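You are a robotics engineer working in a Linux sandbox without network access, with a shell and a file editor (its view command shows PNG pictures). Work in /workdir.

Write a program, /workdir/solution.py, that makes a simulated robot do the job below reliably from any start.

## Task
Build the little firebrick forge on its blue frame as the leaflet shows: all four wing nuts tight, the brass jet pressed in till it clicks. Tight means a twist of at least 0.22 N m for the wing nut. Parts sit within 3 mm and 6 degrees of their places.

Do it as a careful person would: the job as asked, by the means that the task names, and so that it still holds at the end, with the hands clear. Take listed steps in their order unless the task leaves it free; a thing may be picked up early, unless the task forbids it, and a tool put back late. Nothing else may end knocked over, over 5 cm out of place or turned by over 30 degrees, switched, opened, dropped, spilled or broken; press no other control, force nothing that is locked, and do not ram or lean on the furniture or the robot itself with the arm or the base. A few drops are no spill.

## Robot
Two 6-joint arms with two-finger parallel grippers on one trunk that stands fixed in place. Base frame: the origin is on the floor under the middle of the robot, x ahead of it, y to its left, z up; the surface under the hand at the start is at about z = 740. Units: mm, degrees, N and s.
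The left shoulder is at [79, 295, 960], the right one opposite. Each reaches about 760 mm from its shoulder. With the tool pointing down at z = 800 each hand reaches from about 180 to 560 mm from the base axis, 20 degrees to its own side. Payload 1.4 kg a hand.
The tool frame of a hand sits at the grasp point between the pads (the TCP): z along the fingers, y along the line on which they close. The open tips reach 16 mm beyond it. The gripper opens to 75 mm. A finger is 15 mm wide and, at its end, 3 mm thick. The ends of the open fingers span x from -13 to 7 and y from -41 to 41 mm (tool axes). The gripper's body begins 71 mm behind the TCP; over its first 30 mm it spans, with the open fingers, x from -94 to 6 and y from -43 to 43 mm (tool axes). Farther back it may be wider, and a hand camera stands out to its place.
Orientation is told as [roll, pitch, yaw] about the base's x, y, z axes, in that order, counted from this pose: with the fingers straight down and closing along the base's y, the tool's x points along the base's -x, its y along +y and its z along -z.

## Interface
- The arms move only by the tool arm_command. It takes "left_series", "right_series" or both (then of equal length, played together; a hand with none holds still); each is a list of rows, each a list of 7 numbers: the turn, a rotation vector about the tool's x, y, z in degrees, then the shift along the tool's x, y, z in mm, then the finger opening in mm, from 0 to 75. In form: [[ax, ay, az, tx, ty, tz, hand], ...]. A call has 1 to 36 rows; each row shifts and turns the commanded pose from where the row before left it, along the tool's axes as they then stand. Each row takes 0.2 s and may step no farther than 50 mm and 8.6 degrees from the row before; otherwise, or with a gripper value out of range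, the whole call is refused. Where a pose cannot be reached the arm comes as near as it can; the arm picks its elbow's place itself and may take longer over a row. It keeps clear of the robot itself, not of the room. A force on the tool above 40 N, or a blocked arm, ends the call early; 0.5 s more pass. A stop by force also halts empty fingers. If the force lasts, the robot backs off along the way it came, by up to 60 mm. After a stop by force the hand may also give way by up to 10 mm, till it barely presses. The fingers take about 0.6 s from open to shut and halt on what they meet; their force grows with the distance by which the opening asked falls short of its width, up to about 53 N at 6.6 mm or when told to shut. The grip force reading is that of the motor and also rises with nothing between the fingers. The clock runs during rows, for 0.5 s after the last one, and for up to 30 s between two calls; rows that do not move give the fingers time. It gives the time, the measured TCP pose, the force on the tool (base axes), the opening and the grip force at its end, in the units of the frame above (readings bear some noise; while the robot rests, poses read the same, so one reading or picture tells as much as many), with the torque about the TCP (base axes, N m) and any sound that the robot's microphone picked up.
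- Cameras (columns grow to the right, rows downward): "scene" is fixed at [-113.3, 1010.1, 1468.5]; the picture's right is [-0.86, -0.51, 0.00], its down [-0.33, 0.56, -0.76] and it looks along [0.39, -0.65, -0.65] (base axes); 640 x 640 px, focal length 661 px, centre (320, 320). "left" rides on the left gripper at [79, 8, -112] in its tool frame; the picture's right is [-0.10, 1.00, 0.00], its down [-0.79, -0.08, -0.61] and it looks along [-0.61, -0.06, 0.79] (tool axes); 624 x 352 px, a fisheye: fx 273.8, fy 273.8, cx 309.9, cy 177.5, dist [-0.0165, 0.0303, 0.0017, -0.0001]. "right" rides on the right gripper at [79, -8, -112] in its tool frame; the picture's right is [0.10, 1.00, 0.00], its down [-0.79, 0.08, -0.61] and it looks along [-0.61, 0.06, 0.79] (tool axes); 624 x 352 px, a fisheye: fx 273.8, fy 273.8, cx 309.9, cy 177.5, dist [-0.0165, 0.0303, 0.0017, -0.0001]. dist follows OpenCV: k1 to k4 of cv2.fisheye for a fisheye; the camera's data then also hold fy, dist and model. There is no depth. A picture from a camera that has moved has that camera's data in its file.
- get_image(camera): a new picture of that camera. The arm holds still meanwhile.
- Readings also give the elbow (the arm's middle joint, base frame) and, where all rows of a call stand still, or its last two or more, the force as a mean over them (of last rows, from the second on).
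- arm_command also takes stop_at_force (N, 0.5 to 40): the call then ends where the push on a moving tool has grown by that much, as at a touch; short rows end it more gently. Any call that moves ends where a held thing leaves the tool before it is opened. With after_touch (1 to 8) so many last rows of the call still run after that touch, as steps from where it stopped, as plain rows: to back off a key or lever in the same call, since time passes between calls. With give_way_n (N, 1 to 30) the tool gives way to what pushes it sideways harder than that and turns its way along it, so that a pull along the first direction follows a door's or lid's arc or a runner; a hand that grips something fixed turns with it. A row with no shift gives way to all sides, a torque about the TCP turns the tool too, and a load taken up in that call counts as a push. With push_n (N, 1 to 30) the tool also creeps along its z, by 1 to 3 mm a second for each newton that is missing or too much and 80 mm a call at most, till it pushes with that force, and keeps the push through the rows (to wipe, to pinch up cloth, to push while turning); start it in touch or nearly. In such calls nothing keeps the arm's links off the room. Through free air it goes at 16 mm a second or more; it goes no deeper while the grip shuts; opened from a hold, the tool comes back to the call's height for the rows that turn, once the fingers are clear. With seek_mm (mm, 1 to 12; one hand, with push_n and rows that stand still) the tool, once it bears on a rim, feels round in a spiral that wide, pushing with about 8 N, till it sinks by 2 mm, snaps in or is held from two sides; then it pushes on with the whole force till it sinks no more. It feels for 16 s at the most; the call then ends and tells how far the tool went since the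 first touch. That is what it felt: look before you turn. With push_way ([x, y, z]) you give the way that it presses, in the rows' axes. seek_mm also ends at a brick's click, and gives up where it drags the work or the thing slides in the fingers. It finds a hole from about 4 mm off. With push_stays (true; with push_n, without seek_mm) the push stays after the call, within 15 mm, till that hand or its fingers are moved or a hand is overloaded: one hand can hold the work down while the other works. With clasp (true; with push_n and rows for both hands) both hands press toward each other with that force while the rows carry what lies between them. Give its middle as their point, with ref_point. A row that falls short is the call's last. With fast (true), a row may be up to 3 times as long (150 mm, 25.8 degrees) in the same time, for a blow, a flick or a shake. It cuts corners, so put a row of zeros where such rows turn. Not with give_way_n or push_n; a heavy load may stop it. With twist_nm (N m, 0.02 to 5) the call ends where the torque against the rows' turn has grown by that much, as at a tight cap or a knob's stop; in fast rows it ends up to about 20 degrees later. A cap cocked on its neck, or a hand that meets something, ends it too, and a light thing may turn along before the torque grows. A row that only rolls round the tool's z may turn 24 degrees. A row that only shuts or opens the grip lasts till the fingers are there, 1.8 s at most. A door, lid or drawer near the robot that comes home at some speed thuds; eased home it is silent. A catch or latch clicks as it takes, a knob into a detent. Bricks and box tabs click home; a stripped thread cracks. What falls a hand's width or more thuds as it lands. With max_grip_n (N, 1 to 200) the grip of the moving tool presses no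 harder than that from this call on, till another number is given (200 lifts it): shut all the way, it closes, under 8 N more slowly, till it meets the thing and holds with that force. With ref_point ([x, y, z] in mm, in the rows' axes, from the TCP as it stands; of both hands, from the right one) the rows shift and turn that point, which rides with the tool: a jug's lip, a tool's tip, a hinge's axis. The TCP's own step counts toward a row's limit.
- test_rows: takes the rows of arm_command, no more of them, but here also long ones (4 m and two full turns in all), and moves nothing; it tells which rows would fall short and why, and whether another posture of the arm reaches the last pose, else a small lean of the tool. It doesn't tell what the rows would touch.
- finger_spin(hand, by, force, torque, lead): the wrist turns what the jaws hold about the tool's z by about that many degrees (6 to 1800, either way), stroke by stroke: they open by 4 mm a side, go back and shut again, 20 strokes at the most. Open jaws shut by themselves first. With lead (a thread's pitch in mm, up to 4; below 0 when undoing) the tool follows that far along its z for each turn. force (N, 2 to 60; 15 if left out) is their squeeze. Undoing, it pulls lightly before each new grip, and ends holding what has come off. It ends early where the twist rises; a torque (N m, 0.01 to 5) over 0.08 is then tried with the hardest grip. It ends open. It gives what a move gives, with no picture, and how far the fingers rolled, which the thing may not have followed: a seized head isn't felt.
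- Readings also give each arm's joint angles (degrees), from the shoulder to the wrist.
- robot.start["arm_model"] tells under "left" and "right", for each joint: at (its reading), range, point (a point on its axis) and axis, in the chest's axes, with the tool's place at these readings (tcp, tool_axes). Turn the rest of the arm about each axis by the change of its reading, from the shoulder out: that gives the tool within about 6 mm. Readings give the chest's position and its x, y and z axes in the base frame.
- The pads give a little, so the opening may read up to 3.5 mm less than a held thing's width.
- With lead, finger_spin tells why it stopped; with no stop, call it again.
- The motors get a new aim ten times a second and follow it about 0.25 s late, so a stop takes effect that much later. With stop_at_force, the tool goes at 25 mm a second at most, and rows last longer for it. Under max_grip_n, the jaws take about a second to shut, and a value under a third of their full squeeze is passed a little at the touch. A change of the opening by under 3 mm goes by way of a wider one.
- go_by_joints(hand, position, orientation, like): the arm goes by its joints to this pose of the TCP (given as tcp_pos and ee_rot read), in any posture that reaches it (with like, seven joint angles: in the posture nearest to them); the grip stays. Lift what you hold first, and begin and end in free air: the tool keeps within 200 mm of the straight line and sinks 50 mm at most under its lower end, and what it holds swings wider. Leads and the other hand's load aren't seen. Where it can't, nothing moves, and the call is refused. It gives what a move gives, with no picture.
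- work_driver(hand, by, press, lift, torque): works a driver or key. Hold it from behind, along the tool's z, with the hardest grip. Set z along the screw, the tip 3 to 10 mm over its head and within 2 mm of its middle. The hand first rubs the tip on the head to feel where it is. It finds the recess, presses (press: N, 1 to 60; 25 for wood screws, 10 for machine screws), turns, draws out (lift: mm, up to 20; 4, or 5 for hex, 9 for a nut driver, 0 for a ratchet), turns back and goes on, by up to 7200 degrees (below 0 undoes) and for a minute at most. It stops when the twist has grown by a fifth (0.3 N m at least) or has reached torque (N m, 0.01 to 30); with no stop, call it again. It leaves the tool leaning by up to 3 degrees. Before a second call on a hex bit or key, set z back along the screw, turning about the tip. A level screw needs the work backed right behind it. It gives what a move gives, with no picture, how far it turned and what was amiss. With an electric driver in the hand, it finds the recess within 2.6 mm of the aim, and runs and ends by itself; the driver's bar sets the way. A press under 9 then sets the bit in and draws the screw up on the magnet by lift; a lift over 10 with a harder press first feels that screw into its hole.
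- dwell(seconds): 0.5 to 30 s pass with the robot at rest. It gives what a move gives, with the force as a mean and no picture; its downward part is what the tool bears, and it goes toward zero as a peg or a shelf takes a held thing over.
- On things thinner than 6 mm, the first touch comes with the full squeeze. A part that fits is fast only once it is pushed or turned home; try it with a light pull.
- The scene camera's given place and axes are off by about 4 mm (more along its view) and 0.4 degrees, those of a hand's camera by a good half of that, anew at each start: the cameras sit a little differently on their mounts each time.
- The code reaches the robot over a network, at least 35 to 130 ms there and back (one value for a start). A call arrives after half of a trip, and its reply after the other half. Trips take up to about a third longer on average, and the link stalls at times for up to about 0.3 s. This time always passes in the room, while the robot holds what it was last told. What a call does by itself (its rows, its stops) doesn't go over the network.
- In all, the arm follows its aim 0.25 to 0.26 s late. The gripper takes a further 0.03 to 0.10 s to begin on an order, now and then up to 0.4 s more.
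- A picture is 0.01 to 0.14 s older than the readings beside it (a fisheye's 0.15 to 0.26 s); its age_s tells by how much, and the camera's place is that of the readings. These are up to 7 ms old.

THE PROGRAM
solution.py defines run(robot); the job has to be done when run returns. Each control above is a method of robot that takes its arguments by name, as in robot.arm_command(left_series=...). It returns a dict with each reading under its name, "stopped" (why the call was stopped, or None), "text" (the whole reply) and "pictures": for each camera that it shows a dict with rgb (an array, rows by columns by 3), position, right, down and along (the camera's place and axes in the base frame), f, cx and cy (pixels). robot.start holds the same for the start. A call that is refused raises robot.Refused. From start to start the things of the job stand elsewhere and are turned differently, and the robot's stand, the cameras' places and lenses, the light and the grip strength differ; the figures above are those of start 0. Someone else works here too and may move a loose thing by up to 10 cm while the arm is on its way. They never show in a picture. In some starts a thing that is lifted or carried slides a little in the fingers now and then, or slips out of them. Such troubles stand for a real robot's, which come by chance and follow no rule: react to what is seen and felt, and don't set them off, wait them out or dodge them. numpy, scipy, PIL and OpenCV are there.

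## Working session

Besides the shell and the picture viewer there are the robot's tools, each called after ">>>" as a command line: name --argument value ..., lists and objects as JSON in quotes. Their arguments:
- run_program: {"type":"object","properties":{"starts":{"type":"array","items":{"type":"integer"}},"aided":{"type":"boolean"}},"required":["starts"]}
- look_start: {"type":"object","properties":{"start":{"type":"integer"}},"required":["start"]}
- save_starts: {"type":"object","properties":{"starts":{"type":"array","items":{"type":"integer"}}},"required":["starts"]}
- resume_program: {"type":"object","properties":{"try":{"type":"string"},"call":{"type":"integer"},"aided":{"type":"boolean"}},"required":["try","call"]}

Start 0 reads:
time: 0.0
left_tcp_pos: [323.5, 224.6, 975.1]
left_ee_rot: [0.0, 0.1, -0.1]
left_ft_force: [-0.4, -0.2, -0.8]
left_torque: [0.03, 0.0, 0.0]
left_opening: 74.9
left_gripper_force: 0.0
left_joint angles: [13.8, 9.8, 0.0, 95.0, 75.3, 89.9, 13.7]
left_elbow: [123.2, 284.8, 1219.8]
right_tcp_pos: [265.1, -55.5, 976.3]
right_ee_rot: [-0.2, 0.4, 0.2]
right_ft_force: [-0.3, -0.8, 0.5]
right_torque: [0.05, -0.02, 0.01]
right_opening: 74.9
right_gripper_force: 0.0
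right_joint angles: [44.4, 17.3, 0.0, 85.5, 77.6, 89.8, 44.2]
right_elbow: [131.0, -230.9, 1211.9]
chest position: [0.0, -0.1, 959.9]
chest axes: [[1.0, 0.0004, 0.0], [-0.0004, 1.0, 0.0], [0.0, 0.0, 1.0]]
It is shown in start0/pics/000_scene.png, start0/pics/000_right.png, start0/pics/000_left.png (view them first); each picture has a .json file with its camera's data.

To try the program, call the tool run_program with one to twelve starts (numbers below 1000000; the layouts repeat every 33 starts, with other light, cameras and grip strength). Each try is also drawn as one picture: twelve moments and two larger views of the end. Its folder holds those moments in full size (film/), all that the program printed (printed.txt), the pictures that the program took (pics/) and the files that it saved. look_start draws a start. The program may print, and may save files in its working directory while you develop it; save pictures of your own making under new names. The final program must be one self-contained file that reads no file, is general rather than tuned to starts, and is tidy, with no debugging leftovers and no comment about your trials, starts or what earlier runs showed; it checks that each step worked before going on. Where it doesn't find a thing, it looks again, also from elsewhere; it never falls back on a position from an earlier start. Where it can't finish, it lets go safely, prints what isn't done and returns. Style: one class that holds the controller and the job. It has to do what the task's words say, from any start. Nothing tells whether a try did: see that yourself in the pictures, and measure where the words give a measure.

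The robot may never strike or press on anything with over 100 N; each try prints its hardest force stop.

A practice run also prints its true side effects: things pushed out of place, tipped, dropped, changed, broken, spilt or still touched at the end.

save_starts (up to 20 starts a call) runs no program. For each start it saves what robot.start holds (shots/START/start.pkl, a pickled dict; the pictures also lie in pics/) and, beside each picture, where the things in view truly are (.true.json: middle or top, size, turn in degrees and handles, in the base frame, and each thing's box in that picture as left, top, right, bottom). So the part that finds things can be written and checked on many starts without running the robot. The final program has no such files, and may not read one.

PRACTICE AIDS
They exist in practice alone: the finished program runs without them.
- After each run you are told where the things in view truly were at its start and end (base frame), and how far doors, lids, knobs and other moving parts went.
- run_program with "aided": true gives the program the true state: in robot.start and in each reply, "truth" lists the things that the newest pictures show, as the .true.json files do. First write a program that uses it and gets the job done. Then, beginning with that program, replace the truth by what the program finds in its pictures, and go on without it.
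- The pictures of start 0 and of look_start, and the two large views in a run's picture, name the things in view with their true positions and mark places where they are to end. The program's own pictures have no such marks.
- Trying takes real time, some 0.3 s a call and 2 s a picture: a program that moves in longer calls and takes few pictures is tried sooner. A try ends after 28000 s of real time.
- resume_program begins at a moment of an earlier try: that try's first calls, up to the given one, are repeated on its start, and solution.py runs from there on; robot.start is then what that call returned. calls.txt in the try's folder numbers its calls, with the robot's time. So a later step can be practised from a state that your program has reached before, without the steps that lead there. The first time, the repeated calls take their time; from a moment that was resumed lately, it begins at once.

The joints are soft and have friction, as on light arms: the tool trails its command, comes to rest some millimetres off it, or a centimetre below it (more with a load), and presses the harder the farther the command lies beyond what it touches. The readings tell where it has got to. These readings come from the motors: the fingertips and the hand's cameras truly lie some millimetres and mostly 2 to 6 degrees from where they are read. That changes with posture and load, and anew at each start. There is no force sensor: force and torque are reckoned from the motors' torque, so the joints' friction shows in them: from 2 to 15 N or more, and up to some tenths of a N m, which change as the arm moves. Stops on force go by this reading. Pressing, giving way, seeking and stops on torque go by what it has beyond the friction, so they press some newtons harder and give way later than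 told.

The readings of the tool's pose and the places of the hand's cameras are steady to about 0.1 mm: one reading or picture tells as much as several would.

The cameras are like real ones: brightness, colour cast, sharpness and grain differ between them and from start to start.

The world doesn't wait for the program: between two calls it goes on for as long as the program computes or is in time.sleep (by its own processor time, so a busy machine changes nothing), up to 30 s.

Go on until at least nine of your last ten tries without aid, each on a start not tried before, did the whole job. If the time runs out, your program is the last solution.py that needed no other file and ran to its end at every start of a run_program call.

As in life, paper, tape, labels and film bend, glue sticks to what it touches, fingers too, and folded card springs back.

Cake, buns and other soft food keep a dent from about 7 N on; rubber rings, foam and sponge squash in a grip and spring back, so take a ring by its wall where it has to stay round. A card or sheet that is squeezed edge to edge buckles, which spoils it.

```bash
cd /workdir; ls -laR . | head -50; for f in start0/pics/*.json; do echo $f; cat $f; echo; done; nproc; free -g; python3 -c "import cv2, scipy, numpy; print(cv2.__version__, scipy.__version__, numpy.__version__)"; pip list 2>/dev/null
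```

```text
.:
total 16
drwxr-xr-x  4 agent agent 4096 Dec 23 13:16 .
drwxr-xr-x 22 root  root  4096 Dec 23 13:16 ..
drwxr-xr-x  2 agent agent 4096 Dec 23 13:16 pics
drwxr-xr-x  3 agent agent 4096 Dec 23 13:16 start0

./pics:
total 8
drwxr-xr-x 2 agent agent 4096 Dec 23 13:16 .
drwxr-xr-x 4 agent agent 4096 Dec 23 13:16 ..

./start0:
total 12
drwxr-xr-x 3 agent agent 4096 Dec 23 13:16 .
drwxr-xr-x 4 agent agent 4096 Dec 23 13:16 ..
drwxr-xr-x 2 agent agent 4096 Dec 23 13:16 pics

./start0/pics:
total 1296
drwxr-xr-x 2 agent agent   4096 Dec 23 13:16 .
drwxr-xr-x 3 agent agent   4096 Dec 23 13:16 ..
-rw-r--r-- 1 agent agent    275 Jan  1  1970 000_left.json
-rw-r--r-- 1 agent agent 279233 Jan  1  1970 000_left.png
-rw-r--r-- 1 agent agent    273 Jan  1  1970 000_right.json
-rw-r--r-- 1 agent agent 309772 Jan  1  1970 000_right.png
-rw-r--r-- 1 agent agent    198 Jan  1  1970 000_scene.json
-rw-r--r-- 1 agent agent 712117 Jan  1  1970 000_scene.png
start0/pics/000_left.json
{"position": [244.8, 232.6, 1087.0], "right": [0.1012, 0.9949, -0.0019], "down": [0.7882, -0.0789, 0.6103], "along": [0.6071, -0.0633, -0.7922], "f": 273.8, "cx": 309.9, "cy": 177.5, "fy": 273.8, "dist": [-0.0165, 0.0303, 0.0017, -0.0001], "model": "fisheye", "age_s": 0.218}
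start0/pics/000_right.json
{"position": [186.4, -62.2, 1087.8], "right": [-0.0999, 0.995, -0.0028], "down": [0.7912, 0.0811, 0.6062], "along": [0.6033, 0.0583, -0.7954], "f": 273.8, "cx": 309.9, "cy": 177.5, "fy": 273.8, "dist": [-0.0165, 0.0303, 0.0017, -0.0001], "model": "fisheye", "age_s": 0.208}
start0/pics/000_scene.json
{"position": [-113.3, 1010.1, 1468.5], "right": [-0.8582, -0.5133, 0.0], "down": [-0.3344, 0.559, -0.7587], "along": [0.3895, -0.6511, -0.6514], "f": 660.8, "cx": 320.0, "cy": 320.0, "age_s": 0.038}
2
               total        used        free      shared  buff/cache   available
Mem:               3           0           3           0           0           3
Swap:              0           0           0
4.12.0 1.16.1 2.3.5
```

View /workdir/start0/pics/000_scene.png

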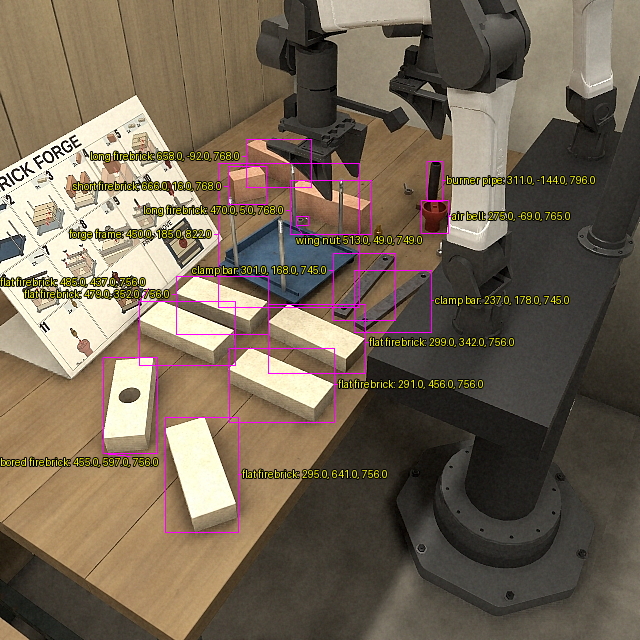

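View /workdir/start0/pics/000_right.png

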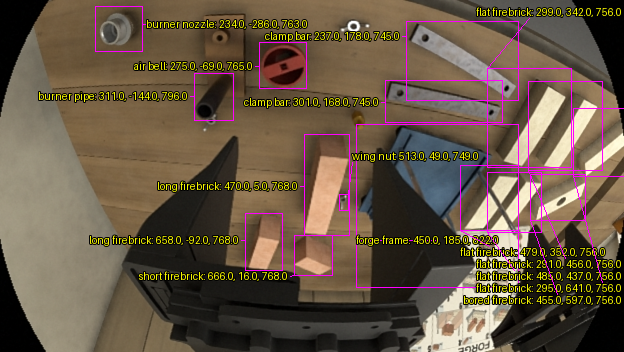

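View /workdir/start0/pics/000_left.png

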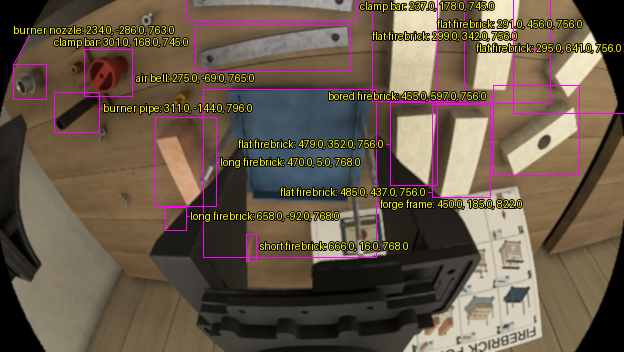

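>>> save_starts --starts '[0,1,2,3,4,5,6,7,8,9,10,11,12,13,14,15,16,17,18,19]'

```text
shots/0: start.pkl, pics/000_scene.true.json, pics/000_right.true.json, pics/000_left.true.json
shots/1: start.pkl, pics/000_scene.true.json, pics/000_right.true.json, pics/000_left.true.json
shots/2: start.pkl, pics/000_scene.true.json, pics/000_right.true.json, pics/000_left.true.json
shots/3: start.pkl, pics/000_scene.true.json, pics/000_right.true.json, pics/000_left.true.json
shots/4: start.pkl, pics/000_scene.true.json, pics/000_right.true.json, pics/000_left.true.json
shots/5: start.pkl, pics/000_scene.true.json, pics/000_right.true.json, pics/000_left.true.json
shots/6: start.pkl, pics/000_scene.true.json, pics/000_right.true.json, pics/000_left.true.json
shots/7: start.pkl, pics/000_scene.true.json, pics/000_right.true.json, pics/000_left.true.json
shots/8: start.pkl, pics/000_scene.true.json, pics/000_right.true.json, pics/000_left.true.json
shots/9: start.pkl, pics/000_scene.true.json, pics/000_right.true.json, pics/000_left.true.json
shots/10: start.pkl, pics/000_scene.true.json, pics/000_right.true.json, pics/000_left.true.json
shots/11: start.pkl, pics/000_scene.true.json, pics/000_right.true.json, pics/000_left.true.json
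shots/12: start.pkl, pics/000_scene.true.json, pics/000_right.true.json, pics/000_left.true.json
shots/13: start.pkl, pics/000_scene.true.json, pics/000_right.true.json, pics/000_left.true.json
shots/14: start.pkl, pics/000_scene.true.json, pics/000_right.true.json, pics/000_left.true.json
shots/15: start.pkl, pics/000_scene.true.json, pics/000_right.true.json, pics/000_left.true.json
shots/16: start.pkl, pics/000_scene.true.json, pics/000_right.true.json, pics/000_left.true.json
shots/17: start.pkl, pics/000_scene.true.json, pics/000_right.true.json, pics/000_left.true.json
shots/18: start.pkl, pics/000_scene.true.json, pics/000_right.true.json, pics/000_left.true.json
shots/19: start.pkl, pics/000_scene.true.json, pics/000_right.true.json, pics/000_left.true.json
```

>>> save_starts --starts '[20,21,22,23,24,25,26,27,28,29,30,31,32]'

```text
shots/20: start.pkl, pics/000_scene.true.json, pics/000_right.true.json, pics/000_left.true.json
shots/21: start.pkl, pics/000_scene.true.json, pics/000_right.true.json, pics/000_left.true.json
shots/22: start.pkl, pics/000_scene.true.json, pics/000_right.true.json, pics/000_left.true.json
shots/23: start.pkl, pics/000_scene.true.json, pics/000_right.true.json, pics/000_left.true.json
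shots/24: start.pkl, pics/000_scene.true.json, pics/000_right.true.json, pics/000_left.true.json
shots/25: start.pkl, pics/000_scene.true.json, pics/000_right.true.json, pics/000_left.true.json
shots/26: start.pkl, pics/000_scene.true.json, pics/000_right.true.json, pics/000_left.true.json
shots/27: start.pkl, pics/000_scene.true.json, pics/000_right.true.json, pics/000_left.true.json
shots/28: start.pkl, pics/000_scene.true.json, pics/000_right.true.json, pics/000_left.true.json
shots/29: start.pkl, pics/000_scene.true.json, pics/000_right.true.json, pics/000_left.true.json
shots/30: start.pkl, pics/000_scene.true.json, pics/000_right.true.json, pics/000_left.true.json
shots/31: start.pkl, pics/000_scene.true.json, pics/000_right.true.json, pics/000_left.true.json
shots/32: start.pkl, pics/000_scene.true.json, pics/000_right.true.json, pics/000_left.true.json
```

```bash
cd /workdir; ls -la shots/0 shots/0/pics; cat shots/0/pics/000_scene.true.json; echo; cat shots/0/pics/000_right.true.json; python3 -c "
import pickle
d=pickle.load(open('shots/0/start.pkl','rb'))
for k,v in d.items():
    if k!='pictures': print(k,':',v)
for k,v in d['pictures'].items(): print(k,{a:(b if a!='rgb' else b.shape) for a,b in v.items()})
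"; python3 --version; python3 -c "help('modules')" 2>/dev/null | head -80; which gcc g++ cc clang
```

```text
shots/0:
total 2504
drwxr-xr-x  3 agent agent    4096 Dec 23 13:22 .
drwxr-xr-x 35 agent agent    4096 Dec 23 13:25 ..
drwxr-xr-x  2 agent agent    4096 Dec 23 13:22 pics
-rw-r--r--  1 agent agent 2551486 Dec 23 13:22 start.pkl

shots/0/pics:
total 1292
drwxr-xr-x 2 agent agent   4096 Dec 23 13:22 .
drwxr-xr-x 3 agent agent   4096 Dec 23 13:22 ..
-rw-r--r-- 1 agent agent    275 Jan  1  1970 000_left.json
-rw-r--r-- 1 agent agent 259850 Jan  1  1970 000_left.png
-rw-r--r-- 1 agent agent   2727 Jan  1  1970 000_left.true.json
-rw-r--r-- 1 agent agent    273 Jan  1  1970 000_right.json
-rw-r--r-- 1 agent agent 298456 Jan  1  1970 000_right.png
-rw-r--r-- 1 agent agent   2760 Jan  1  1970 000_right.true.json
-rw-r--r-- 1 agent agent    198 Jan  1  1970 000_scene.json
-rw-r--r-- 1 agent agent 727269 Jan  1  1970 000_scene.png
-rw-r--r-- 1 agent agent   2742 Jan  1  1970 000_scene.true.json
{"time_s": 0.0, "things": [{"name": "forge frame", "centre": [450.0, 185.0, 822.0], "size": [190.0, 180.0, 164.0], "yaw": -97.0, "tilt": 0, "foot_top_z": [740.0, 904.0], "box": [218, 163, 359, 307]}, {"name": "flat firebrick", "centre": [299.0, 342.0, 756.0], "size": [150.0, 55.0, 32.0], "yaw": -4.0, "tilt": 0, "foot_top_z": [740.0, 772.0], "box": [268, 304, 365, 373]}, {"name": "flat firebrick", "centre": [479.0, 352.0, 756.0], "size": [150.0, 55.0, 32.0], "yaw": 2.0, "tilt": 0, "foot_top_z": [740.0, 772.0], "box": [176, 276, 268, 334]}, {"name": "flat firebrick", "centre": [291.0, 456.0, 756.0], "size": [150.0, 55.0, 32.0], "yaw": 0.0, "tilt": 0, "foot_top_z": [740.0, 772.0], "box": [229, 348, 334, 422]}, {"name": "flat firebrick", "centre": [485.0, 437.0, 756.0], "size": [150.0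, 55.0, 32.0], "yaw": 1.0, "tilt": 0, "foot_top_z": [740.0, 772.0], "box": [139, 301, 235, 365]}, {"name": "flat firebrick", "centre": [295.0, 641.0, 756.0], "size": [150.0, 55.0, 32.0], "yaw": -37.0, "tilt": 0, "foot_top_z": [740.0, 772.0], "box": [165, 417, 238, 532]}, {"name": "bored firebrick", "centre": [455.0, 597.0, 756.0], "size": [150.0, 55.0, 32.0], "yaw": -53.0, "tilt": 0, "foot_top_z": [740.0, 772.0], "box": [103, 357, 157, 453]}, {"name": "long firebrick", "centre": [470.0, 5.0, 768.0], "size": [38.0, 165.0, 57.0], "yaw": -91.0, "tilt": 0, "foot_top_z": [740.0, 797.0], "box": [290, 180, 371, 234]}, {"name": "clamp bar", "centre": [237.0, 178.0, 745.0], "size": [194.0, 25.0, 10.0], "yaw": -102.0, "tilt": 0, "foot_top_z": [740.0, 750.0], "box": [354, 270, 431, 332]}, {"name": "long firebrick", "centre": [658.0, -92.0, 768.0], "size": [38.0, 165.0, 57.0], "yaw": -102.0, "tilt": 0, "foot_top_z": [740.0, 797.0], "box": [246, 139, 311, 187]}, {"name": "clamp bar", "centre": [301.0, 168.0, 745.0], "size": [194.0, 25.0, 10.0], "yaw": -89.0, "tilt": 0, "foot_top_z": [740.0, 750.0], "box": [333, 253, 395, 320]}, {"name": "short firebrick", "centre": [666.0, 16.0, 768.0], "size": [70.0, 38.0, 56.0], "yaw": 56.0, "tilt": 0, "foot_top_z": [740.0, 796.0], "box": [228, 166, 266, 204]}, {"name": "burner nozzle", "centre": [234.0, -286.0, 763.0], "size": [39.0, 39.0, 46.0], "yaw": 97.0, "tilt": 0, "foot_top_z": [740.0, 786.0]}, {"name": "burner pipe", "centre": [311.0, -144.0, 796.0], "size": [21.0, 21.0, 85.0], "yaw": -88.0, "tilt": 0, "foot_top_z": [754.0, 839.0], "box": [427, 161, 442, 201]}, {"name": "air bell", "centre": [275.0, -69.0, 765.0], "size": [46.0, 46.0, 50.0], "yaw": -64.0, "tilt": 0, "foot_top_z": [740.0, 790.0], "box": [421, 200, 448, 233]}, {"name": "wing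 nut", "centre": [513.0, 49.0, 749.0], "size": [37.0, 15.0, 17.0], "yaw": -1.0, "tilt": 0, "foot_top_z": [740.0, 757.0], "box": [296, 216, 308, 225]}]}
{"time_s": 0.0, "things": [{"name": "forge frame", "centre": [450.0, 185.0, 822.0], "size": [190.0, 180.0, 164.0], "yaw": -97.0, "tilt": 0, "foot_top_z": [740.0, 904.0], "box": [356, 124, 518, 287]}, {"name": "flat firebrick", "centre": [299.0, 342.0, 756.0], "size": [150.0, 55.0, 32.0], "yaw": -4.0, "tilt": 0, "foot_top_z": [740.0, 772.0], "box": [487, 68, 571, 167]}, {"name": "flat firebrick", "centre": [479.0, 352.0, 756.0], "size": [150.0, 55.0, 32.0], "yaw": 2.0, "tilt": 0, "foot_top_z": [740.0, 772.0], "box": [460, 165, 518, 230]}, {"name": "flat firebrick", "centre": [291.0, 456.0, 756.0], "size": [150.0, 55.0, 32.0], "yaw": 0.0, "tilt": 0, "foot_top_z": [740.0, 772.0], "box": [528, 81, 602, 170]}, {"name": "flat firebrick", "centre": [485.0, 437.0, 756.0], "size": [150.0, 55.0, 32.0], "yaw": 1.0, "tilt": 0, "foot_top_z": [740.0, 772.0], "box": [487, 172, 541, 232]}, {"name": "flat firebrick", "centre": [295.0, 641.0, 756.0], "size": [150.0, 55.0, 32.0], "yaw": -37.0, "tilt": 0, "foot_top_z": [740.0, 772.0], "box": [573, 108, 631, 176]}, {"name": "bored firebrick", "centre": [455.0, 597.0, 756.0], "size": [150.0, 55.0, 32.0], "yaw": -53.0, "tilt": 0, "foot_top_z": [740.0, 772.0], "box": [530, 174, 585, 220]}, {"name": "long firebrick", "centre": [470.0, 5.0, 768.0], "size": [38.0, 165.0, 57.0], "yaw": -91.0, "tilt": 0, "foot_top_z": [740.0, 797.0], "box": [304, 134, 349, 235]}, {"name": "clamp bar", "centre": [237.0, 178.0, 745.0], "size": [194.0, 25.0, 10.0], "yaw": -102.0, "tilt": 0, "foot_top_z": [740.0, 750.0], "box": [406, 21, 518, 100]}, {"name": "long firebrick", "centre": [658.0, -92.0, 768.0], "size": [38.0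, 165.0, 57.0], "yaw": -102.0, "tilt": 0, "foot_top_z": [740.0, 797.0], "box": [245, 213, 282, 270]}, {"name": "clamp bar", "centre": [301.0, 168.0, 745.0], "size": [194.0, 25.0, 10.0], "yaw": -89.0, "tilt": 0, "foot_top_z": [740.0, 750.0], "box": [385, 80, 502, 122]}, {"name": "short firebrick", "centre": [666.0, 16.0, 768.0], "size": [70.0, 38.0, 56.0], "yaw": 56.0, "tilt": 0, "foot_top_z": [740.0, 796.0], "box": [294, 235, 332, 275]}, {"name": "burner nozzle", "centre": [234.0, -286.0, 763.0], "size": [39.0, 39.0, 46.0], "yaw": 97.0, "tilt": 0, "foot_top_z": [740.0, 786.0], "box": [95, 6, 142, 51]}, {"name": "burner pipe", "centre": [311.0, -144.0, 796.0], "size": [21.0, 21.0, 85.0], "yaw": -88.0, "tilt": 0, "foot_top_z": [754.0, 839.0], "box": [194, 73, 233, 120]}, {"name": "air bell", "centre": [275.0, -69.0, 765.0], "size": [46.0, 46.0, 50.0], "yaw": -64.0, "tilt": 0, "foot_top_z": [740.0, 790.0], "box": [259, 42, 306, 88]}, {"name": "wing nut", "centre": [513.0, 49.0, 749.0], "size": [37.0, 15.0, 17.0], "yaw": -1.0, "tilt": 0, "foot_top_z": [740.0, 757.0], "box": [339, 194, 348, 210]}]}stopped : None
text : time: 0.0
left_tcp_pos: [323.5, 224.6, 975.1]
left_ee_rot: [0.0, 0.1, -0.1]
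left_ft_force: [-0.4, -0.2, -0.8]
left_torque: [0.03, 0.0, 0.0]
left_opening: 74.9
left_gripper_force: 0.0
left_joint angles: [13.8, 9.8, 0.0, 95.0, 75.3, 89.9, 13.7]
left_elbow: [123.2, 284.8, 1219.8]
right_tcp_pos: [265.1, -55.5, 976.3]
right_ee_rot: [-0.2, 0.4, 0.2]
right_ft_force: [-0.3, -0.8, 0.5]
right_torque: [0.05, -0.02, 0.01]
right_opening: 74.9
right_gripper_force: 0.0
right_joint angles: [44.4, 17.3, 0.0, 85.5, 77.6, 89.8, 44.2]
right_elbow: [131.0, -230.9, 1211.9]
chest position: [0.0, -0.1, 959.9]
chest axes: [[1.0, 0.0004, 0.0], [-0.0004, 1.0, 0.0], [0.0, 0.0, 1.0]]
time : 0.0
left_tcp_pos : [323.5, 224.6, 975.1]
left_ee_rot : [0.0, 0.1, -0.1]
left_ft_force : [-0.4, -0.2, -0.8]
left_torque : [0.03, 0.0, 0.0]
left_opening : 74.9
left_gripper_force : 0.0
left_joint angles : [13.8, 9.8, 0.0, 95.0, 75.3, 89.9, 13.7]
left_elbow : [123.2, 284.8, 1219.8]
right_tcp_pos : [265.1, -55.5, 976.3]
right_ee_rot : [-0.2, 0.4, 0.2]
right_ft_force : [-0.3, -0.8, 0.5]
right_torque : [0.05, -0.02, 0.01]
right_opening : 74.9
right_gripper_force : 0.0
right_joint angles : [44.4, 17.3, 0.0, 85.5, 77.6, 89.8, 44.2]
right_elbow : [131.0, -230.9, 1211.9]
chest position : [0.0, -0.1, 959.9]
chest axes : [[1.0, 0.0004, 0.0], [-0.0004, 1.0, 0.0], [0.0, 0.0, 1.0]]
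arm_model : {'left': {'at': [13.78, 9.85, 0.0, 95.01, 75.27, 89.92, 13.66], 'range': [[-148.0, 173.0], [-88.0, 118.0], [0.0, 0.0], [2.0, 175.0], [-88.0, 88.0], [2.0, 178.0], [-118.0, 118.0]], 'point': [[60.0, 300.0, -40.9], [79.4, 295.2, 0.0], [79.4, 295.2, 0.0], [123.3, 284.5, 260.1], [368.2, 224.4, 255.3], [406.4, 215.0, 181.2], [367.9, 224.4, 146.0]], 'axis': [[0.0, 0.0, -1.0], [0.2382, 0.9712, 0.0], [0.0, 0.0, 0.0], [0.2382, 0.9712, 0.0], [0.2382, 0.9712, 0.0], [0.9712, -0.2382, -0.0023], [0.0025, 0.0008, 1.0]], 'slides': [False, False, False, False, False, False, False], 'tcp': [323.6, 224.4, 15.1], 'tool_axes': [[-1.0, 0.0022, 0.0025], [0.0022, 1.0, -0.0008], [-0.0025, -0.0008, -1.0]]}, 'right': {'at': [44.4, 17.33, 0.0, 85.47, 77.64, 89.83, 44.17], 'range': [[-148.0, 173.0], [-88.0, 118.0], [0.0, 0.0], [2.0, 175.0], [-88.0, 88.0], [2.0, 178.0], [-118.0, 118.0]], 'point': [[60.0, -300.0, -40.9], [74.3, -286.0, 0.0], [74.3, -286.0, 0.0], [130.5, -231.0, 252.0], [310.6, -54.5, 256.3], [338.5, -27.3, 182.0], [310.0, -55.1, 147.0]], 'axis': [[0.0, 0.0, 1.0], [-0.6997, 0.7145, 0.0], [0.0, 0.0, 0.0], [-0.6997, 0.7145, 0.0], [-0.6997, 0.7145, 0.0], [-0.7145, -0.6996, 0.0077], [-0.0076, -0.0032, -1.0]], 'slides': [False, False, False, False, False, False, False], 'tcp': [265.0, -55.6, 16.3], 'tool_axes': [[-1.0, -0.0039, 0.0076], [-0.0039, 1.0, -0.0032], [-0.0076, -0.0032, -1.0]]}}
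scene {'position': array([-113.3, 1010.1, 1468.5]), 'right': array([-0.8582, -0.5133,  0.    ]), 'down': array([-0.3344,  0.559 , -0.7587]), 'along': array([ 0.3895, -0.6511, -0.6514]), 'f': 660.8, 'cx': 320.0, 'cy': 320.0, 'age_s': 0.038, 'rgb': (640, 640, 3)}
right {'position': array([ 186.4,  -62.2, 1087.8]), 'right': array([-0.0999,  0.995 , -0.0028]), 'down': array([0.7912, 0.0811, 0.6062]), 'along': array([ 0.6033,  0.0583, -0.7954]), 'f': 273.8, 'cx': 309.9, 'cy': 177.5, 'fy': 273.8, 'dist': array([-0.0165,  0.0303,  0.0017, -0.0001]), 'model': 'fisheye', 'age_s': 0.208, 'rgb': (352, 624, 3)}
left {'position': array([ 244.8,  232.6, 1087. ]), 'right': array([ 0.1012,  0.9949, -0.0019]), 'down': array([ 0.7882, -0.0789,  0.6103]), 'along': array([ 0.6071, -0.0633, -0.7922]), 'f': 273.8, 'cx': 309.9, 'cy': 177.5, 'fy': 273.8, 'dist': array([-0.0165,  0.0303,  0.0017, -0.0001]), 'model': 'fisheye', 'age_s': 0.218, 'rgb': (352, 624, 3)}
Python 3.13.15

Please wait a moment while I gather a list of all available modules...

OpenGL              _stat               fcntl               readline
PIL                 _statistics         filecmp             reprlib
__future__          _string             fileinput           resource
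__hello__           _strptime           fnmatch             rlcompleter
__phello__          _struct             fractions           robot_link
_abc                _suggestions        fsspec              runpy
_aix_support        _symtable           ftplib              sched
_android_support    _sysconfig          functools           scipy
_apple_support      _sysconfigdata__linux_x86_64-linux-gnu gc                  secrets
_ast                _testbuffer         genericpath         select
_asyncio            _testcapi           getopt              selectors
_bisect             _testclinic         getpass             shelve
_blake2             _testclinic_limited gettext             shlex
_bz2                _testexternalinspection glfw                shutil
_codecs             _testimportmultiple glob                signal
_codecs_cn          _testinternalcapi   graphlib            site
_codecs_hk          _testlimitedcapi    grp                 smtplib
_codecs_iso2022     _testmultiphase     gzip                socket
_codecs_jp          _testsinglephase    hashlib             socketserver
_codecs_kr          _thread             heapq               sqlite3
_codecs_tw          _threading_local    hmac                sre_compile
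_collections        _tokenize           html                sre_constants
_collections_abc    _tracemalloc        http                sre_parse
_colorize           _typing             idlelib             ssl
_compat_pickle      _uuid               imaplib             stat
_compression        _warnings           importlib           statistics
_contextvars        _weakref            importlib_resources string
_csv                _weakrefset         inspect             stringprep
_ctypes             _xxtestfuzz         io                  struct
_ctypes_test        _zoneinfo           ipaddress           subprocess
_curses             abc                 itertools           symtable
_curses_panel       absl                json                sys
_datetime           antigravity         keyword             sysconfig
_dbm                argparse            linecache           syslog
_decimal            array               locale              tabnanny
_elementtree        ast                 logging             tarfile
_functools          asyncio             lzma                tempfile
_gdbm               atexit              mailbox             termios
_hashlib            base64              marshal             test
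_heapq              bdb                 math                textwrap
_imp                binascii            mimetypes           this
_interpchannels     bisect              mmap                threading
_interpqueues       builtins            modulefinder        time
_interpreters       bz2                 mujoco              timeit
_io                 cProfile            multiprocessing     tkinter
_ios_support        calendar            netrc               token
_json               cmath               ntpath              tokenize
_locale             cmd                 nturl2path          tomllib
_lsprof             code                numbers             trace
_lzma               codecs              numpy               traceback
_markupbase         codeop              opcode              tracemalloc
_md5                collections         operator            tty
_multibytecodec     colorsys            optparse            turtle
_multiprocessing    compileall          os                  turtledemo
_opcode             concurrent          pathlib             types
_opcode_metadata    configparser        pdb                 typing
_operator           contextlib          pickle              typing_extensions
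_osx_support        contextvars         pickletools         unicodedata
_pickle             copy                pkgutil             unittest
_posixshmem         copyreg             platform            urllib
_posixsubprocess    csv                 plistlib            uuid
_py_abc             ctypes              poplib              venv
_pydatetime         curses              posix               warnings
_pydecimal          cv2                 posixpath           wave
_pyio               dataclasses         pprint              weakref
_pylong             datetime            profile             webbrowser
_pyrepl             dbm                 pstats              wsgiref
_queue              decimal             pty                 xml
_random             difflib             pwd                 xmlrpc
_sha1               dis                 py_compile          xxlimited
_sha2               doctest             pyclbr              xxlimited_35
_sha3               email               pydoc               xxsubtype
_signal             encodings           pydoc_data          zipapp
_sitebuiltins       ensurepip           pyexpat             zipfile
_socket             enum                queue               zipimport
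_sqlite3            errno               quopri              zipp
_sre                etils               random              zlibwhich: no gcc in (/usr/local/sbin:/usr/local/bin:/usr/sbin:/usr/bin:/sbin:/bin)
which: no g++ in (/usr/local/sbin:/usr/local/bin:/usr/sbin:/usr/bin:/sbin:/bin)
which: no cc in (/usr/local/sbin:/usr/local/bin:/usr/sbin:/usr/bin:/sbin:/bin)
which: no clang in (/usr/local/sbin:/usr/local/bin:/usr/sbin:/usr/bin:/sbin:/bin)
```

```bash
cd /workdir; mkdir -p tmp; cat > tmp/mont.py <<'E'
import sys, cv2, numpy as np
def mont(files, out, cols=3, scale=1.0, labels=None):
    ims=[cv2.imread(f) if isinstance(f,str) else f for f in files]
    if scale!=1: ims=[cv2.resize(i,None,fx=scale,fy=scale,interpolation=cv2.INTER_AREA if scale<1 else cv2.INTER_CUBIC) for i in ims]
    h=max(i.shape[0] for i in ims); w=max(i.shape[1] for i in ims)
    rows=(len(ims)+cols-1)//cols
    M=np.zeros((rows*h,cols*w,3),np.uint8)
    for k,i in enumerate(ims):
        r,c=divmod(k,cols); M[r*h:r*h+i.shape[0],c*w:c*w+i.shape[1]]=i
        if labels: cv2.putText(M,str(labels[k]),(c*w+4,r*h+16),0,0.55,(0,255,255),2)
    cv2.imwrite(out,M)
if __name__=='__main__':
    mont(sys.argv[4:],sys.argv[1],int(sys.argv[2]),float(sys.argv[3]),labels=[f.split('/')[-1][:-4] if 'shots' not in f else f.split('/')[1] for f in sys.argv[4:]])
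E
python3 tmp/mont.py tmp/m.png 3 1 shots/{0,1,2,3,4,5}/pics/000_scene.png
python3 - <<'E'
import json,pickle
for s in range(33):
    d=pickle.load(open(f'/workdir/shots/{s}/start.pkl','rb'))
    T={}
    for c in ['scene','left','right']:
        for t in json.load(open(f'/workdir/shots/{s}/pics/000_{c}.true.json'))['things']:
            T[(t['name'],tuple(t['centre']))]=t
    if s<6:
        print(s,d['left_tcp_pos'],d['right_tcp_pos'],d['chest position'],d['pictures']['scene']['position'],d['pictures']['scene']['f'])
        for k in sorted(T): print('   ',{a:b for a,b in T[k].items() if a!='box'})
E
```

```text
0 [323.5, 224.6, 975.1] [265.1, -55.5, 976.3] [0.0, -0.1, 959.9] [-113.3 1010.1 1468.5] 660.8
    {'name': 'air bell', 'centre': [275.0, -69.0, 765.0], 'size': [46.0, 46.0, 50.0], 'yaw': -64.0, 'tilt': 0, 'foot_top_z': [740.0, 790.0]}
    {'name': 'bored firebrick', 'centre': [455.0, 597.0, 756.0], 'size': [150.0, 55.0, 32.0], 'yaw': -53.0, 'tilt': 0, 'foot_top_z': [740.0, 772.0]}
    {'name': 'burner nozzle', 'centre': [234.0, -286.0, 763.0], 'size': [39.0, 39.0, 46.0], 'yaw': 97.0, 'tilt': 0, 'foot_top_z': [740.0, 786.0]}
    {'name': 'burner pipe', 'centre': [311.0, -144.0, 796.0], 'size': [21.0, 21.0, 85.0], 'yaw': -88.0, 'tilt': 0, 'foot_top_z': [754.0, 839.0]}
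    {'name': 'clamp bar', 'centre': [237.0, 178.0, 745.0], 'size': [194.0, 25.0, 10.0], 'yaw': -102.0, 'tilt': 0, 'foot_top_z': [740.0, 750.0]}
    {'name': 'clamp bar', 'centre': [301.0, 168.0, 745.0], 'size': [194.0, 25.0, 10.0], 'yaw': -89.0, 'tilt': 0, 'foot_top_z': [740.0, 750.0]}
    {'name': 'flat firebrick', 'centre': [291.0, 456.0, 756.0], 'size': [150.0, 55.0, 32.0], 'yaw': 0.0, 'tilt': 0, 'foot_top_z': [740.0, 772.0]}
    {'name': 'flat firebrick', 'centre': [295.0, 641.0, 756.0], 'size': [150.0, 55.0, 32.0], 'yaw': -37.0, 'tilt': 0, 'foot_top_z': [740.0, 772.0]}
    {'name': 'flat firebrick', 'centre': [299.0, 342.0, 756.0], 'size': [150.0, 55.0, 32.0], 'yaw': -4.0, 'tilt': 0, 'foot_top_z': [740.0, 772.0]}
    {'name': 'flat firebrick', 'centre': [479.0, 352.0, 756.0], 'size': [150.0, 55.0, 32.0], 'yaw': 2.0, 'tilt': 0, 'foot_top_z': [740.0, 772.0]}
    {'name': 'flat firebrick', 'centre': [485.0, 437.0, 756.0], 'size': [150.0, 55.0, 32.0], 'yaw': 1.0, 'tilt': 0, 'foot_top_z': [740.0, 772.0]}
    {'name': 'forge frame', 'centre': [450.0, 185.0, 822.0], 'size': [190.0, 180.0, 164.0], 'yaw': -97.0, 'tilt': 0, 'foot_top_z': [740.0, 904.0]}
    {'name': 'long firebrick', 'centre': [470.0, 5.0, 768.0], 'size': [38.0, 165.0, 57.0], 'yaw': -91.0, 'tilt': 0, 'foot_top_z': [740.0, 797.0]}
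    {'name': 'long firebrick', 'centre': [658.0, -92.0, 768.0], 'size': [38.0, 165.0, 57.0], 'yaw': -102.0, 'tilt': 0, 'foot_top_z': [740.0, 797.0]}
    {'name': 'short firebrick', 'centre': [666.0, 16.0, 768.0], 'size': [70.0, 38.0, 56.0], 'yaw': 56.0, 'tilt': 0, 'foot_top_z': [740.0, 796.0]}
    {'name': 'wing nut', 'centre': [513.0, 49.0, 749.0], 'size': [37.0, 15.0, 17.0], 'yaw': -1.0, 'tilt': 0, 'foot_top_z': [740.0, 757.0]}
1 [304.3, 383.6, 975.2] [284.2, -273.1, 975.6] [-0.2, -0.1, 960.1] [ 150.9 1166.3 1590.5] 879.2
    {'name': 'air bell', 'centre': [504.0, -435.0, 765.0], 'size': [46.0, 46.0, 50.0], 'yaw': 52.0, 'tilt': 0, 'foot_top_z': [740.0, 790.0]}
    {'name': 'bored firebrick', 'centre': [568.0, 315.0, 756.0], 'size': [150.0, 55.0, 32.0], 'yaw': 108.0, 'tilt': 0, 'foot_top_z': [740.0, 772.0]}
    {'name': 'burner nozzle', 'centre': [317.0, -501.0, 763.0], 'size': [39.0, 39.0, 46.0], 'yaw': 127.0, 'tilt': 0, 'foot_top_z': [740.0, 786.0]}
    {'name': 'burner pipe', 'centre': [420.0, -361.0, 796.0], 'size': [21.0, 21.0, 85.0], 'yaw': -89.0, 'tilt': 0, 'foot_top_z': [754.0, 839.0]}
    {'name': 'clamp bar', 'centre': [282.0, -65.0, 745.0], 'size': [194.0, 25.0, 10.0], 'yaw': -102.0, 'tilt': 0, 'foot_top_z': [740.0, 750.0]}
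    {'name': 'clamp bar', 'centre': [348.0, -30.0, 745.0], 'size': [194.0, 25.0, 10.0], 'yaw': -89.0, 'tilt': 0, 'foot_top_z': [740.0, 750.0]}
    {'name': 'flat firebrick', 'centre': [336.0, 240.0, 756.0], 'size': [150.0, 55.0, 32.0], 'yaw': 19.0, 'tilt': 0, 'foot_top_z': [740.0, 772.0]}
    {'name': 'flat firebrick', 'centre': [403.0, 137.0, 756.0], 'size': [150.0, 55.0, 32.0], 'yaw': -8.0, 'tilt': 0, 'foot_top_z': [740.0, 772.0]}
    {'name': 'flat firebrick', 'centre': [404.0, 400.0, 756.0], 'size': [150.0, 55.0, 32.0], 'yaw': -131.0, 'tilt': 0, 'foot_top_z': [740.0, 772.0]}
    {'name': 'flat firebrick', 'centre': [597.0, 160.0, 756.0], 'size': [150.0, 55.0, 32.0], 'yaw': 10.0, 'tilt': 0, 'foot_top_z': [740.0, 772.0]}
    {'name': 'flat firebrick', 'centre': [668.0, 4.0, 756.0], 'size': [150.0, 55.0, 32.0], 'yaw': 91.0, 'tilt': 0, 'foot_top_z': [740.0, 772.0]}
    {'name': 'forge frame', 'centre': [479.0, -22.0, 822.0], 'size': [190.0, 180.0, 164.0], 'yaw': -94.0, 'tilt': 0, 'foot_top_z': [740.0, 904.0]}
    {'name': 'long firebrick', 'centre': [547.0, -287.0, 768.0], 'size': [38.0, 165.0, 57.0], 'yaw': -94.0, 'tilt': 0, 'foot_top_z': [740.0, 797.0]}
    {'name': 'long firebrick', 'centre': [559.0, -202.0, 768.0], 'size': [38.0, 165.0, 57.0], 'yaw': -100.0, 'tilt': 0, 'foot_top_z': [740.0, 797.0]}
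    {'name': 'short firebrick', 'centre': [753.0, -292.0, 768.0], 'size': [70.0, 38.0, 56.0], 'yaw': -130.0, 'tilt': 0, 'foot_top_z': [740.0, 796.0]}
    {'name': 'wing nut', 'centre': [331.0, -209.0, 749.0], 'size': [37.0, 15.0, 17.0], 'yaw': 54.0, 'tilt': 0, 'foot_top_z': [740.0, 757.0]}
2 [304.2, 252.0, 1004.4] [270.7, -25.2, 977.0] [0.0, -0.1, 959.8] [  99.   802.4 1668.2] 566.9
    {'name': 'air bell', 'centre': [434.0, -258.0, 765.0], 'size': [46.0, 46.0, 50.0], 'yaw': 85.0, 'tilt': 0, 'foot_top_z': [740.0, 790.0]}
    {'name': 'bored firebrick', 'centre': [501.0, 633.0, 756.0], 'size': [150.0, 55.0, 32.0], 'yaw': 22.0, 'tilt': 0, 'foot_top_z': [740.0, 772.0]}
    {'name': 'burner nozzle', 'centre': [280.0, -62.0, 763.0], 'size': [39.0, 39.0, 46.0], 'yaw': 123.0, 'tilt': 0, 'foot_top_z': [740.0, 786.0]}
    {'name': 'burner pipe', 'centre': [425.0, -168.0, 796.0], 'size': [21.0, 21.0, 85.0], 'yaw': -87.0, 'tilt': 0, 'foot_top_z': [754.0, 839.0]}
    {'name': 'clamp bar', 'centre': [230.0, 148.0, 745.0], 'size': [194.0, 25.0, 10.0], 'yaw': 77.0, 'tilt': 0, 'foot_top_z': [740.0, 750.0]}
    {'name': 'clamp bar', 'centre': [320.0, 187.0, 745.0], 'size': [194.0, 25.0, 10.0], 'yaw': -101.0, 'tilt': 0, 'foot_top_z': [740.0, 750.0]}
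    {'name': 'flat firebrick', 'centre': [274.0, 367.0, 756.0], 'size': [150.0, 55.0, 32.0], 'yaw': -4.0, 'tilt': 0, 'foot_top_z': [740.0, 772.0]}
    {'name': 'flat firebrick', 'centre': [275.0, 471.0, 756.0], 'size': [150.0, 55.0, 32.0], 'yaw': -8.0, 'tilt': 0, 'foot_top_z': [740.0, 772.0]}
    {'name': 'flat firebrick', 'centre': [284.0, 622.0, 756.0], 'size': [150.0, 55.0, 32.0], 'yaw': -101.0, 'tilt': 0, 'foot_top_z': [740.0, 772.0]}
    {'name': 'flat firebrick', 'centre': [456.0, 337.0, 756.0], 'size': [150.0, 55.0, 32.0], 'yaw': 23.0, 'tilt': 0, 'foot_top_z': [740.0, 772.0]}
    {'name': 'flat firebrick', 'centre': [479.0, 455.0, 756.0], 'size': [150.0, 55.0, 32.0], 'yaw': 1.0, 'tilt': 0, 'foot_top_z': [740.0, 772.0]}
    {'name': 'forge frame', 'centre': [476.0, 150.0, 822.0], 'size': [190.0, 180.0, 164.0], 'yaw': -94.0, 'tilt': 0, 'foot_top_z': [740.0, 904.0]}
    {'name': 'long firebrick', 'centre': [445.0, -24.0, 768.0], 'size': [38.0, 165.0, 57.0], 'yaw': -97.0, 'tilt': 0, 'foot_top_z': [740.0, 797.0]}
    {'name': 'long firebrick', 'centre': [599.0, -112.0, 768.0], 'size': [38.0, 165.0, 57.0], 'yaw': -105.0, 'tilt': 0, 'foot_top_z': [740.0, 797.0]}
    {'name': 'short firebrick', 'centre': [340.0, -253.0, 768.0], 'size': [70.0, 38.0, 56.0], 'yaw': 40.0, 'tilt': 0, 'foot_top_z': [740.0, 796.0]}
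    {'name': 'wing nut', 'centre': [353.0, -104.0, 749.0], 'size': [37.0, 15.0, 17.0], 'yaw': -94.0, 'tilt': 0, 'foot_top_z': [740.0, 757.0]}
3 [330.4, 216.6, 977.3] [317.3, -101.8, 977.1] [0.2, 0.0, 960.1] [ 233.5  965.5 1426.7] 545.7
    {'name': 'air bell', 'centre': [424.0, -174.0, 765.0], 'size': [46.0, 46.0, 50.0], 'yaw': 120.0, 'tilt': 0, 'foot_top_z': [740.0, 790.0]}
    {'name': 'bored firebrick', 'centre': [519.0, 543.0, 756.0], 'size': [150.0, 55.0, 32.0], 'yaw': -71.0, 'tilt': 0, 'foot_top_z': [740.0, 772.0]}
    {'name': 'burner nozzle', 'centre': [507.0, -67.0, 763.0], 'size': [39.0, 39.0, 46.0], 'yaw': -36.0, 'tilt': 0, 'foot_top_z': [740.0, 786.0]}
    {'name': 'burner pipe', 'centre': [295.0, -176.0, 796.0], 'size': [21.0, 21.0, 85.0], 'yaw': -76.0, 'tilt': 0, 'foot_top_z': [754.0, 839.0]}
    {'name': 'clamp bar', 'centre': [238.0, 150.0, 745.0], 'size': [194.0, 25.0, 10.0], 'yaw': 73.0, 'tilt': 0, 'foot_top_z': [740.0, 750.0]}
    {'name': 'clamp bar', 'centre': [314.0, 119.0, 745.0], 'size': [194.0, 25.0, 10.0], 'yaw': 96.0, 'tilt': 0, 'foot_top_z': [740.0, 750.0]}
    {'name': 'flat firebrick', 'centre': [275.0, 308.0, 756.0], 'size': [150.0, 55.0, 32.0], 'yaw': 3.0, 'tilt': 0, 'foot_top_z': [740.0, 772.0]}
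    {'name': 'flat firebrick', 'centre': [282.0, 388.0, 756.0], 'size': [150.0, 55.0, 32.0], 'yaw': -2.0, 'tilt': 0, 'foot_top_z': [740.0, 772.0]}
    {'name': 'flat firebrick', 'centre': [319.0, 561.0, 756.0], 'size': [150.0, 55.0, 32.0], 'yaw': -31.0, 'tilt': 0, 'foot_top_z': [740.0, 772.0]}
    {'name': 'flat firebrick', 'centre': [480.0, 288.0, 756.0], 'size': [150.0, 55.0, 32.0], 'yaw': 1.0, 'tilt': 0, 'foot_top_z': [740.0, 772.0]}
    {'name': 'flat firebrick', 'centre': [486.0, 381.0, 756.0], 'size': [150.0, 55.0, 32.0], 'yaw': 4.0, 'tilt': 0, 'foot_top_z': [740.0, 772.0]}
    {'name': 'forge frame', 'centre': [494.0, 139.0, 822.0], 'size': [190.0, 180.0, 164.0], 'yaw': -95.0, 'tilt': 0, 'foot_top_z': [740.0, 904.0]}
    {'name': 'long firebrick', 'centre': [331.0, -26.0, 768.0], 'size': [38.0, 165.0, 57.0], 'yaw': 98.0, 'tilt': 0, 'foot_top_z': [740.0, 797.0]}
    {'name': 'long firebrick', 'centre': [653.0, -103.0, 768.0], 'size': [38.0, 165.0, 57.0], 'yaw': 40.0, 'tilt': 0, 'foot_top_z': [740.0, 797.0]}
    {'name': 'short firebrick', 'centre': [496.0, -242.0, 768.0], 'size': [70.0, 38.0, 56.0], 'yaw': 84.0, 'tilt': 0, 'foot_top_z': [740.0, 796.0]}
    {'name': 'wing nut', 'centre': [481.0, -336.0, 749.0], 'size': [37.0, 15.0, 17.0], 'yaw': -169.0, 'tilt': 0, 'foot_top_z': [740.0, 757.0]}
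4 [297.7, 149.5, 976.7] [308.0, -126.1, 976.9] [0.1, -0.0, 960.0] [ 192.7  832.1 1562.2] 680.4
    {'name': 'air bell', 'centre': [664.0, -217.0, 765.0], 'size': [46.0, 46.0, 50.0], 'yaw': 135.0, 'tilt': 0, 'foot_top_z': [740.0, 790.0]}
    {'name': 'bored firebrick', 'centre': [554.0, 451.0, 756.0], 'size': [150.0, 55.0, 32.0], 'yaw': -67.0, 'tilt': 0, 'foot_top_z': [740.0, 772.0]}
    {'name': 'burner nozzle', 'centre': [667.0, -98.0, 763.0], 'size': [39.0, 39.0, 46.0], 'yaw': -112.0, 'tilt': 0, 'foot_top_z': [740.0, 786.0]}
    {'name': 'burner pipe', 'centre': [375.0, -182.0, 796.0], 'size': [21.0, 21.0, 85.0], 'yaw': -73.0, 'tilt': 0, 'foot_top_z': [754.0, 839.0]}
    {'name': 'clamp bar', 'centre': [273.0, 20.0, 745.0], 'size': [194.0, 25.0, 10.0], 'yaw': -85.0, 'tilt': 0, 'foot_top_z': [740.0, 750.0]}
    {'name': 'clamp bar', 'centre': [333.0, 14.0, 745.0], 'size': [194.0, 25.0, 10.0], 'yaw': 93.0, 'tilt': 0, 'foot_top_z': [740.0, 750.0]}
    {'name': 'flat firebrick', 'centre': [327.0, 167.0, 756.0], 'size': [150.0, 55.0, 32.0], 'yaw': 3.0, 'tilt': 0, 'foot_top_z': [740.0, 772.0]}
    {'name': 'flat firebrick', 'centre': [363.0, 288.0, 756.0], 'size': [150.0, 55.0, 32.0], 'yaw': 23.0, 'tilt': 0, 'foot_top_z': [740.0, 772.0]}
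    {'name': 'flat firebrick', 'centre': [399.0, 487.0, 756.0], 'size': [150.0, 55.0, 32.0], 'yaw': -16.0, 'tilt': 0, 'foot_top_z': [740.0, 772.0]}
    {'name': 'flat firebrick', 'centre': [507.0, 149.0, 756.0], 'size': [150.0, 55.0, 32.0], 'yaw': 0.0, 'tilt': 0, 'foot_top_z': [740.0, 772.0]}
    {'name': 'flat firebrick', 'centre': [581.0, 283.0, 756.0], 'size': [150.0, 55.0, 32.0], 'yaw': -6.0, 'tilt': 0, 'foot_top_z': [740.0, 772.0]}
    {'name': 'forge frame', 'centre': [494.0, -2.0, 822.0], 'size': [190.0, 180.0, 164.0], 'yaw': -1.0, 'tilt': 0, 'foot_top_z': [740.0, 904.0]}
    {'name': 'long firebrick', 'centre': [449.0, -304.0, 768.0], 'size': [38.0, 165.0, 57.0], 'yaw': 180.0, 'tilt': 0, 'foot_top_z': [740.0, 797.0]}
    {'name': 'long firebrick', 'centre': [514.0, -163.0, 768.0], 'size': [38.0, 165.0, 57.0], 'yaw': -103.0, 'tilt': 0, 'foot_top_z': [740.0, 797.0]}
    {'name': 'short firebrick', 'centre': [610.0, -454.0, 768.0], 'size': [70.0, 38.0, 56.0], 'yaw': 101.0, 'tilt': 0, 'foot_top_z': [740.0, 796.0]}
    {'name': 'wing nut', 'centre': [608.0, -302.0, 749.0], 'size': [37.0, 15.0, 17.0], 'yaw': -160.0, 'tilt': 0, 'foot_top_z': [740.0, 757.0]}
5 [313.7, 241.0, 1002.2] [268.6, -43.4, 977.0] [-0.1, 0.1, 960.0] [  76.2  931.7 1563. ] 535.8
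    {'name': 'air bell', 'centre': [413.0, -49.0, 765.0], 'size': [46.0, 46.0, 50.0], 'yaw': -52.0, 'tilt': 0, 'foot_top_z': [740.0, 790.0]}
    {'name': 'bored firebrick', 'centre': [469.0, 628.0, 756.0], 'size': [150.0, 55.0, 32.0], 'yaw': -139.0, 'tilt': 0, 'foot_top_z': [740.0, 772.0]}
    {'name': 'burner nozzle', 'centre': [549.0, -115.0, 763.0], 'size': [39.0, 39.0, 46.0], 'yaw': -73.0, 'tilt': 0, 'foot_top_z': [740.0, 786.0]}
    {'name': 'burner pipe', 'centre': [353.0, -142.0, 796.0], 'size': [21.0, 21.0, 85.0], 'yaw': -76.0, 'tilt': 0, 'foot_top_z': [754.0, 839.0]}
    {'name': 'clamp bar', 'centre': [226.0, 182.0, 745.0], 'size': [194.0, 25.0, 10.0], 'yaw': -93.0, 'tilt': 0, 'foot_top_z': [740.0, 750.0]}
    {'name': 'clamp bar', 'centre': [318.0, 173.0, 745.0], 'size': [194.0, 25.0, 10.0], 'yaw': -85.0, 'tilt': 0, 'foot_top_z': [740.0, 750.0]}
    {'name': 'flat firebrick', 'centre': [292.0, 355.0, 756.0], 'size': [150.0, 55.0, 32.0], 'yaw': 4.0, 'tilt': 0, 'foot_top_z': [740.0, 772.0]}
    {'name': 'flat firebrick', 'centre': [301.0, 597.0, 756.0], 'size': [150.0, 55.0, 32.0], 'yaw': 52.0, 'tilt': 0, 'foot_top_z': [740.0, 772.0]}
    {'name': 'flat firebrick', 'centre': [303.0, 452.0, 756.0], 'size': [150.0, 55.0, 32.0], 'yaw': -3.0, 'tilt': 0, 'foot_top_z': [740.0, 772.0]}
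    {'name': 'flat firebrick', 'centre': [512.0, 352.0, 756.0], 'size': [150.0, 55.0, 32.0], 'yaw': 178.0, 'tilt': 0, 'foot_top_z': [740.0, 772.0]}
    {'name': 'flat firebrick', 'centre': [516.0, 445.0, 756.0], 'size': [150.0, 55.0, 32.0], 'yaw': 14.0, 'tilt': 0, 'foot_top_z': [740.0, 772.0]}
    {'name': 'forge frame', 'centre': [480.0, 174.0, 822.0], 'size': [190.0, 180.0, 164.0], 'yaw': 91.0, 'tilt': 0, 'foot_top_z': [740.0, 904.0]}
    {'name': 'long firebrick', 'centre': [464.0, 26.0, 768.0], 'size': [38.0, 165.0, 57.0], 'yaw': -89.0, 'tilt': 0, 'foot_top_z': [740.0, 797.0]}
    {'name': 'long firebrick', 'centre': [485.0, -271.0, 768.0], 'size': [38.0, 165.0, 57.0], 'yaw': -90.0, 'tilt': 0, 'foot_top_z': [740.0, 797.0]}
    {'name': 'short firebrick', 'centre': [621.0, 10.0, 768.0], 'size': [70.0, 38.0, 56.0], 'yaw': 157.0, 'tilt': 0, 'foot_top_z': [740.0, 796.0]}
    {'name': 'wing nut', 'centre': [224.0, -208.0, 749.0], 'size': [37.0, 15.0, 17.0], 'yaw': 15.0, 'tilt': 0, 'foot_top_z': [740.0, 757.0]}
```

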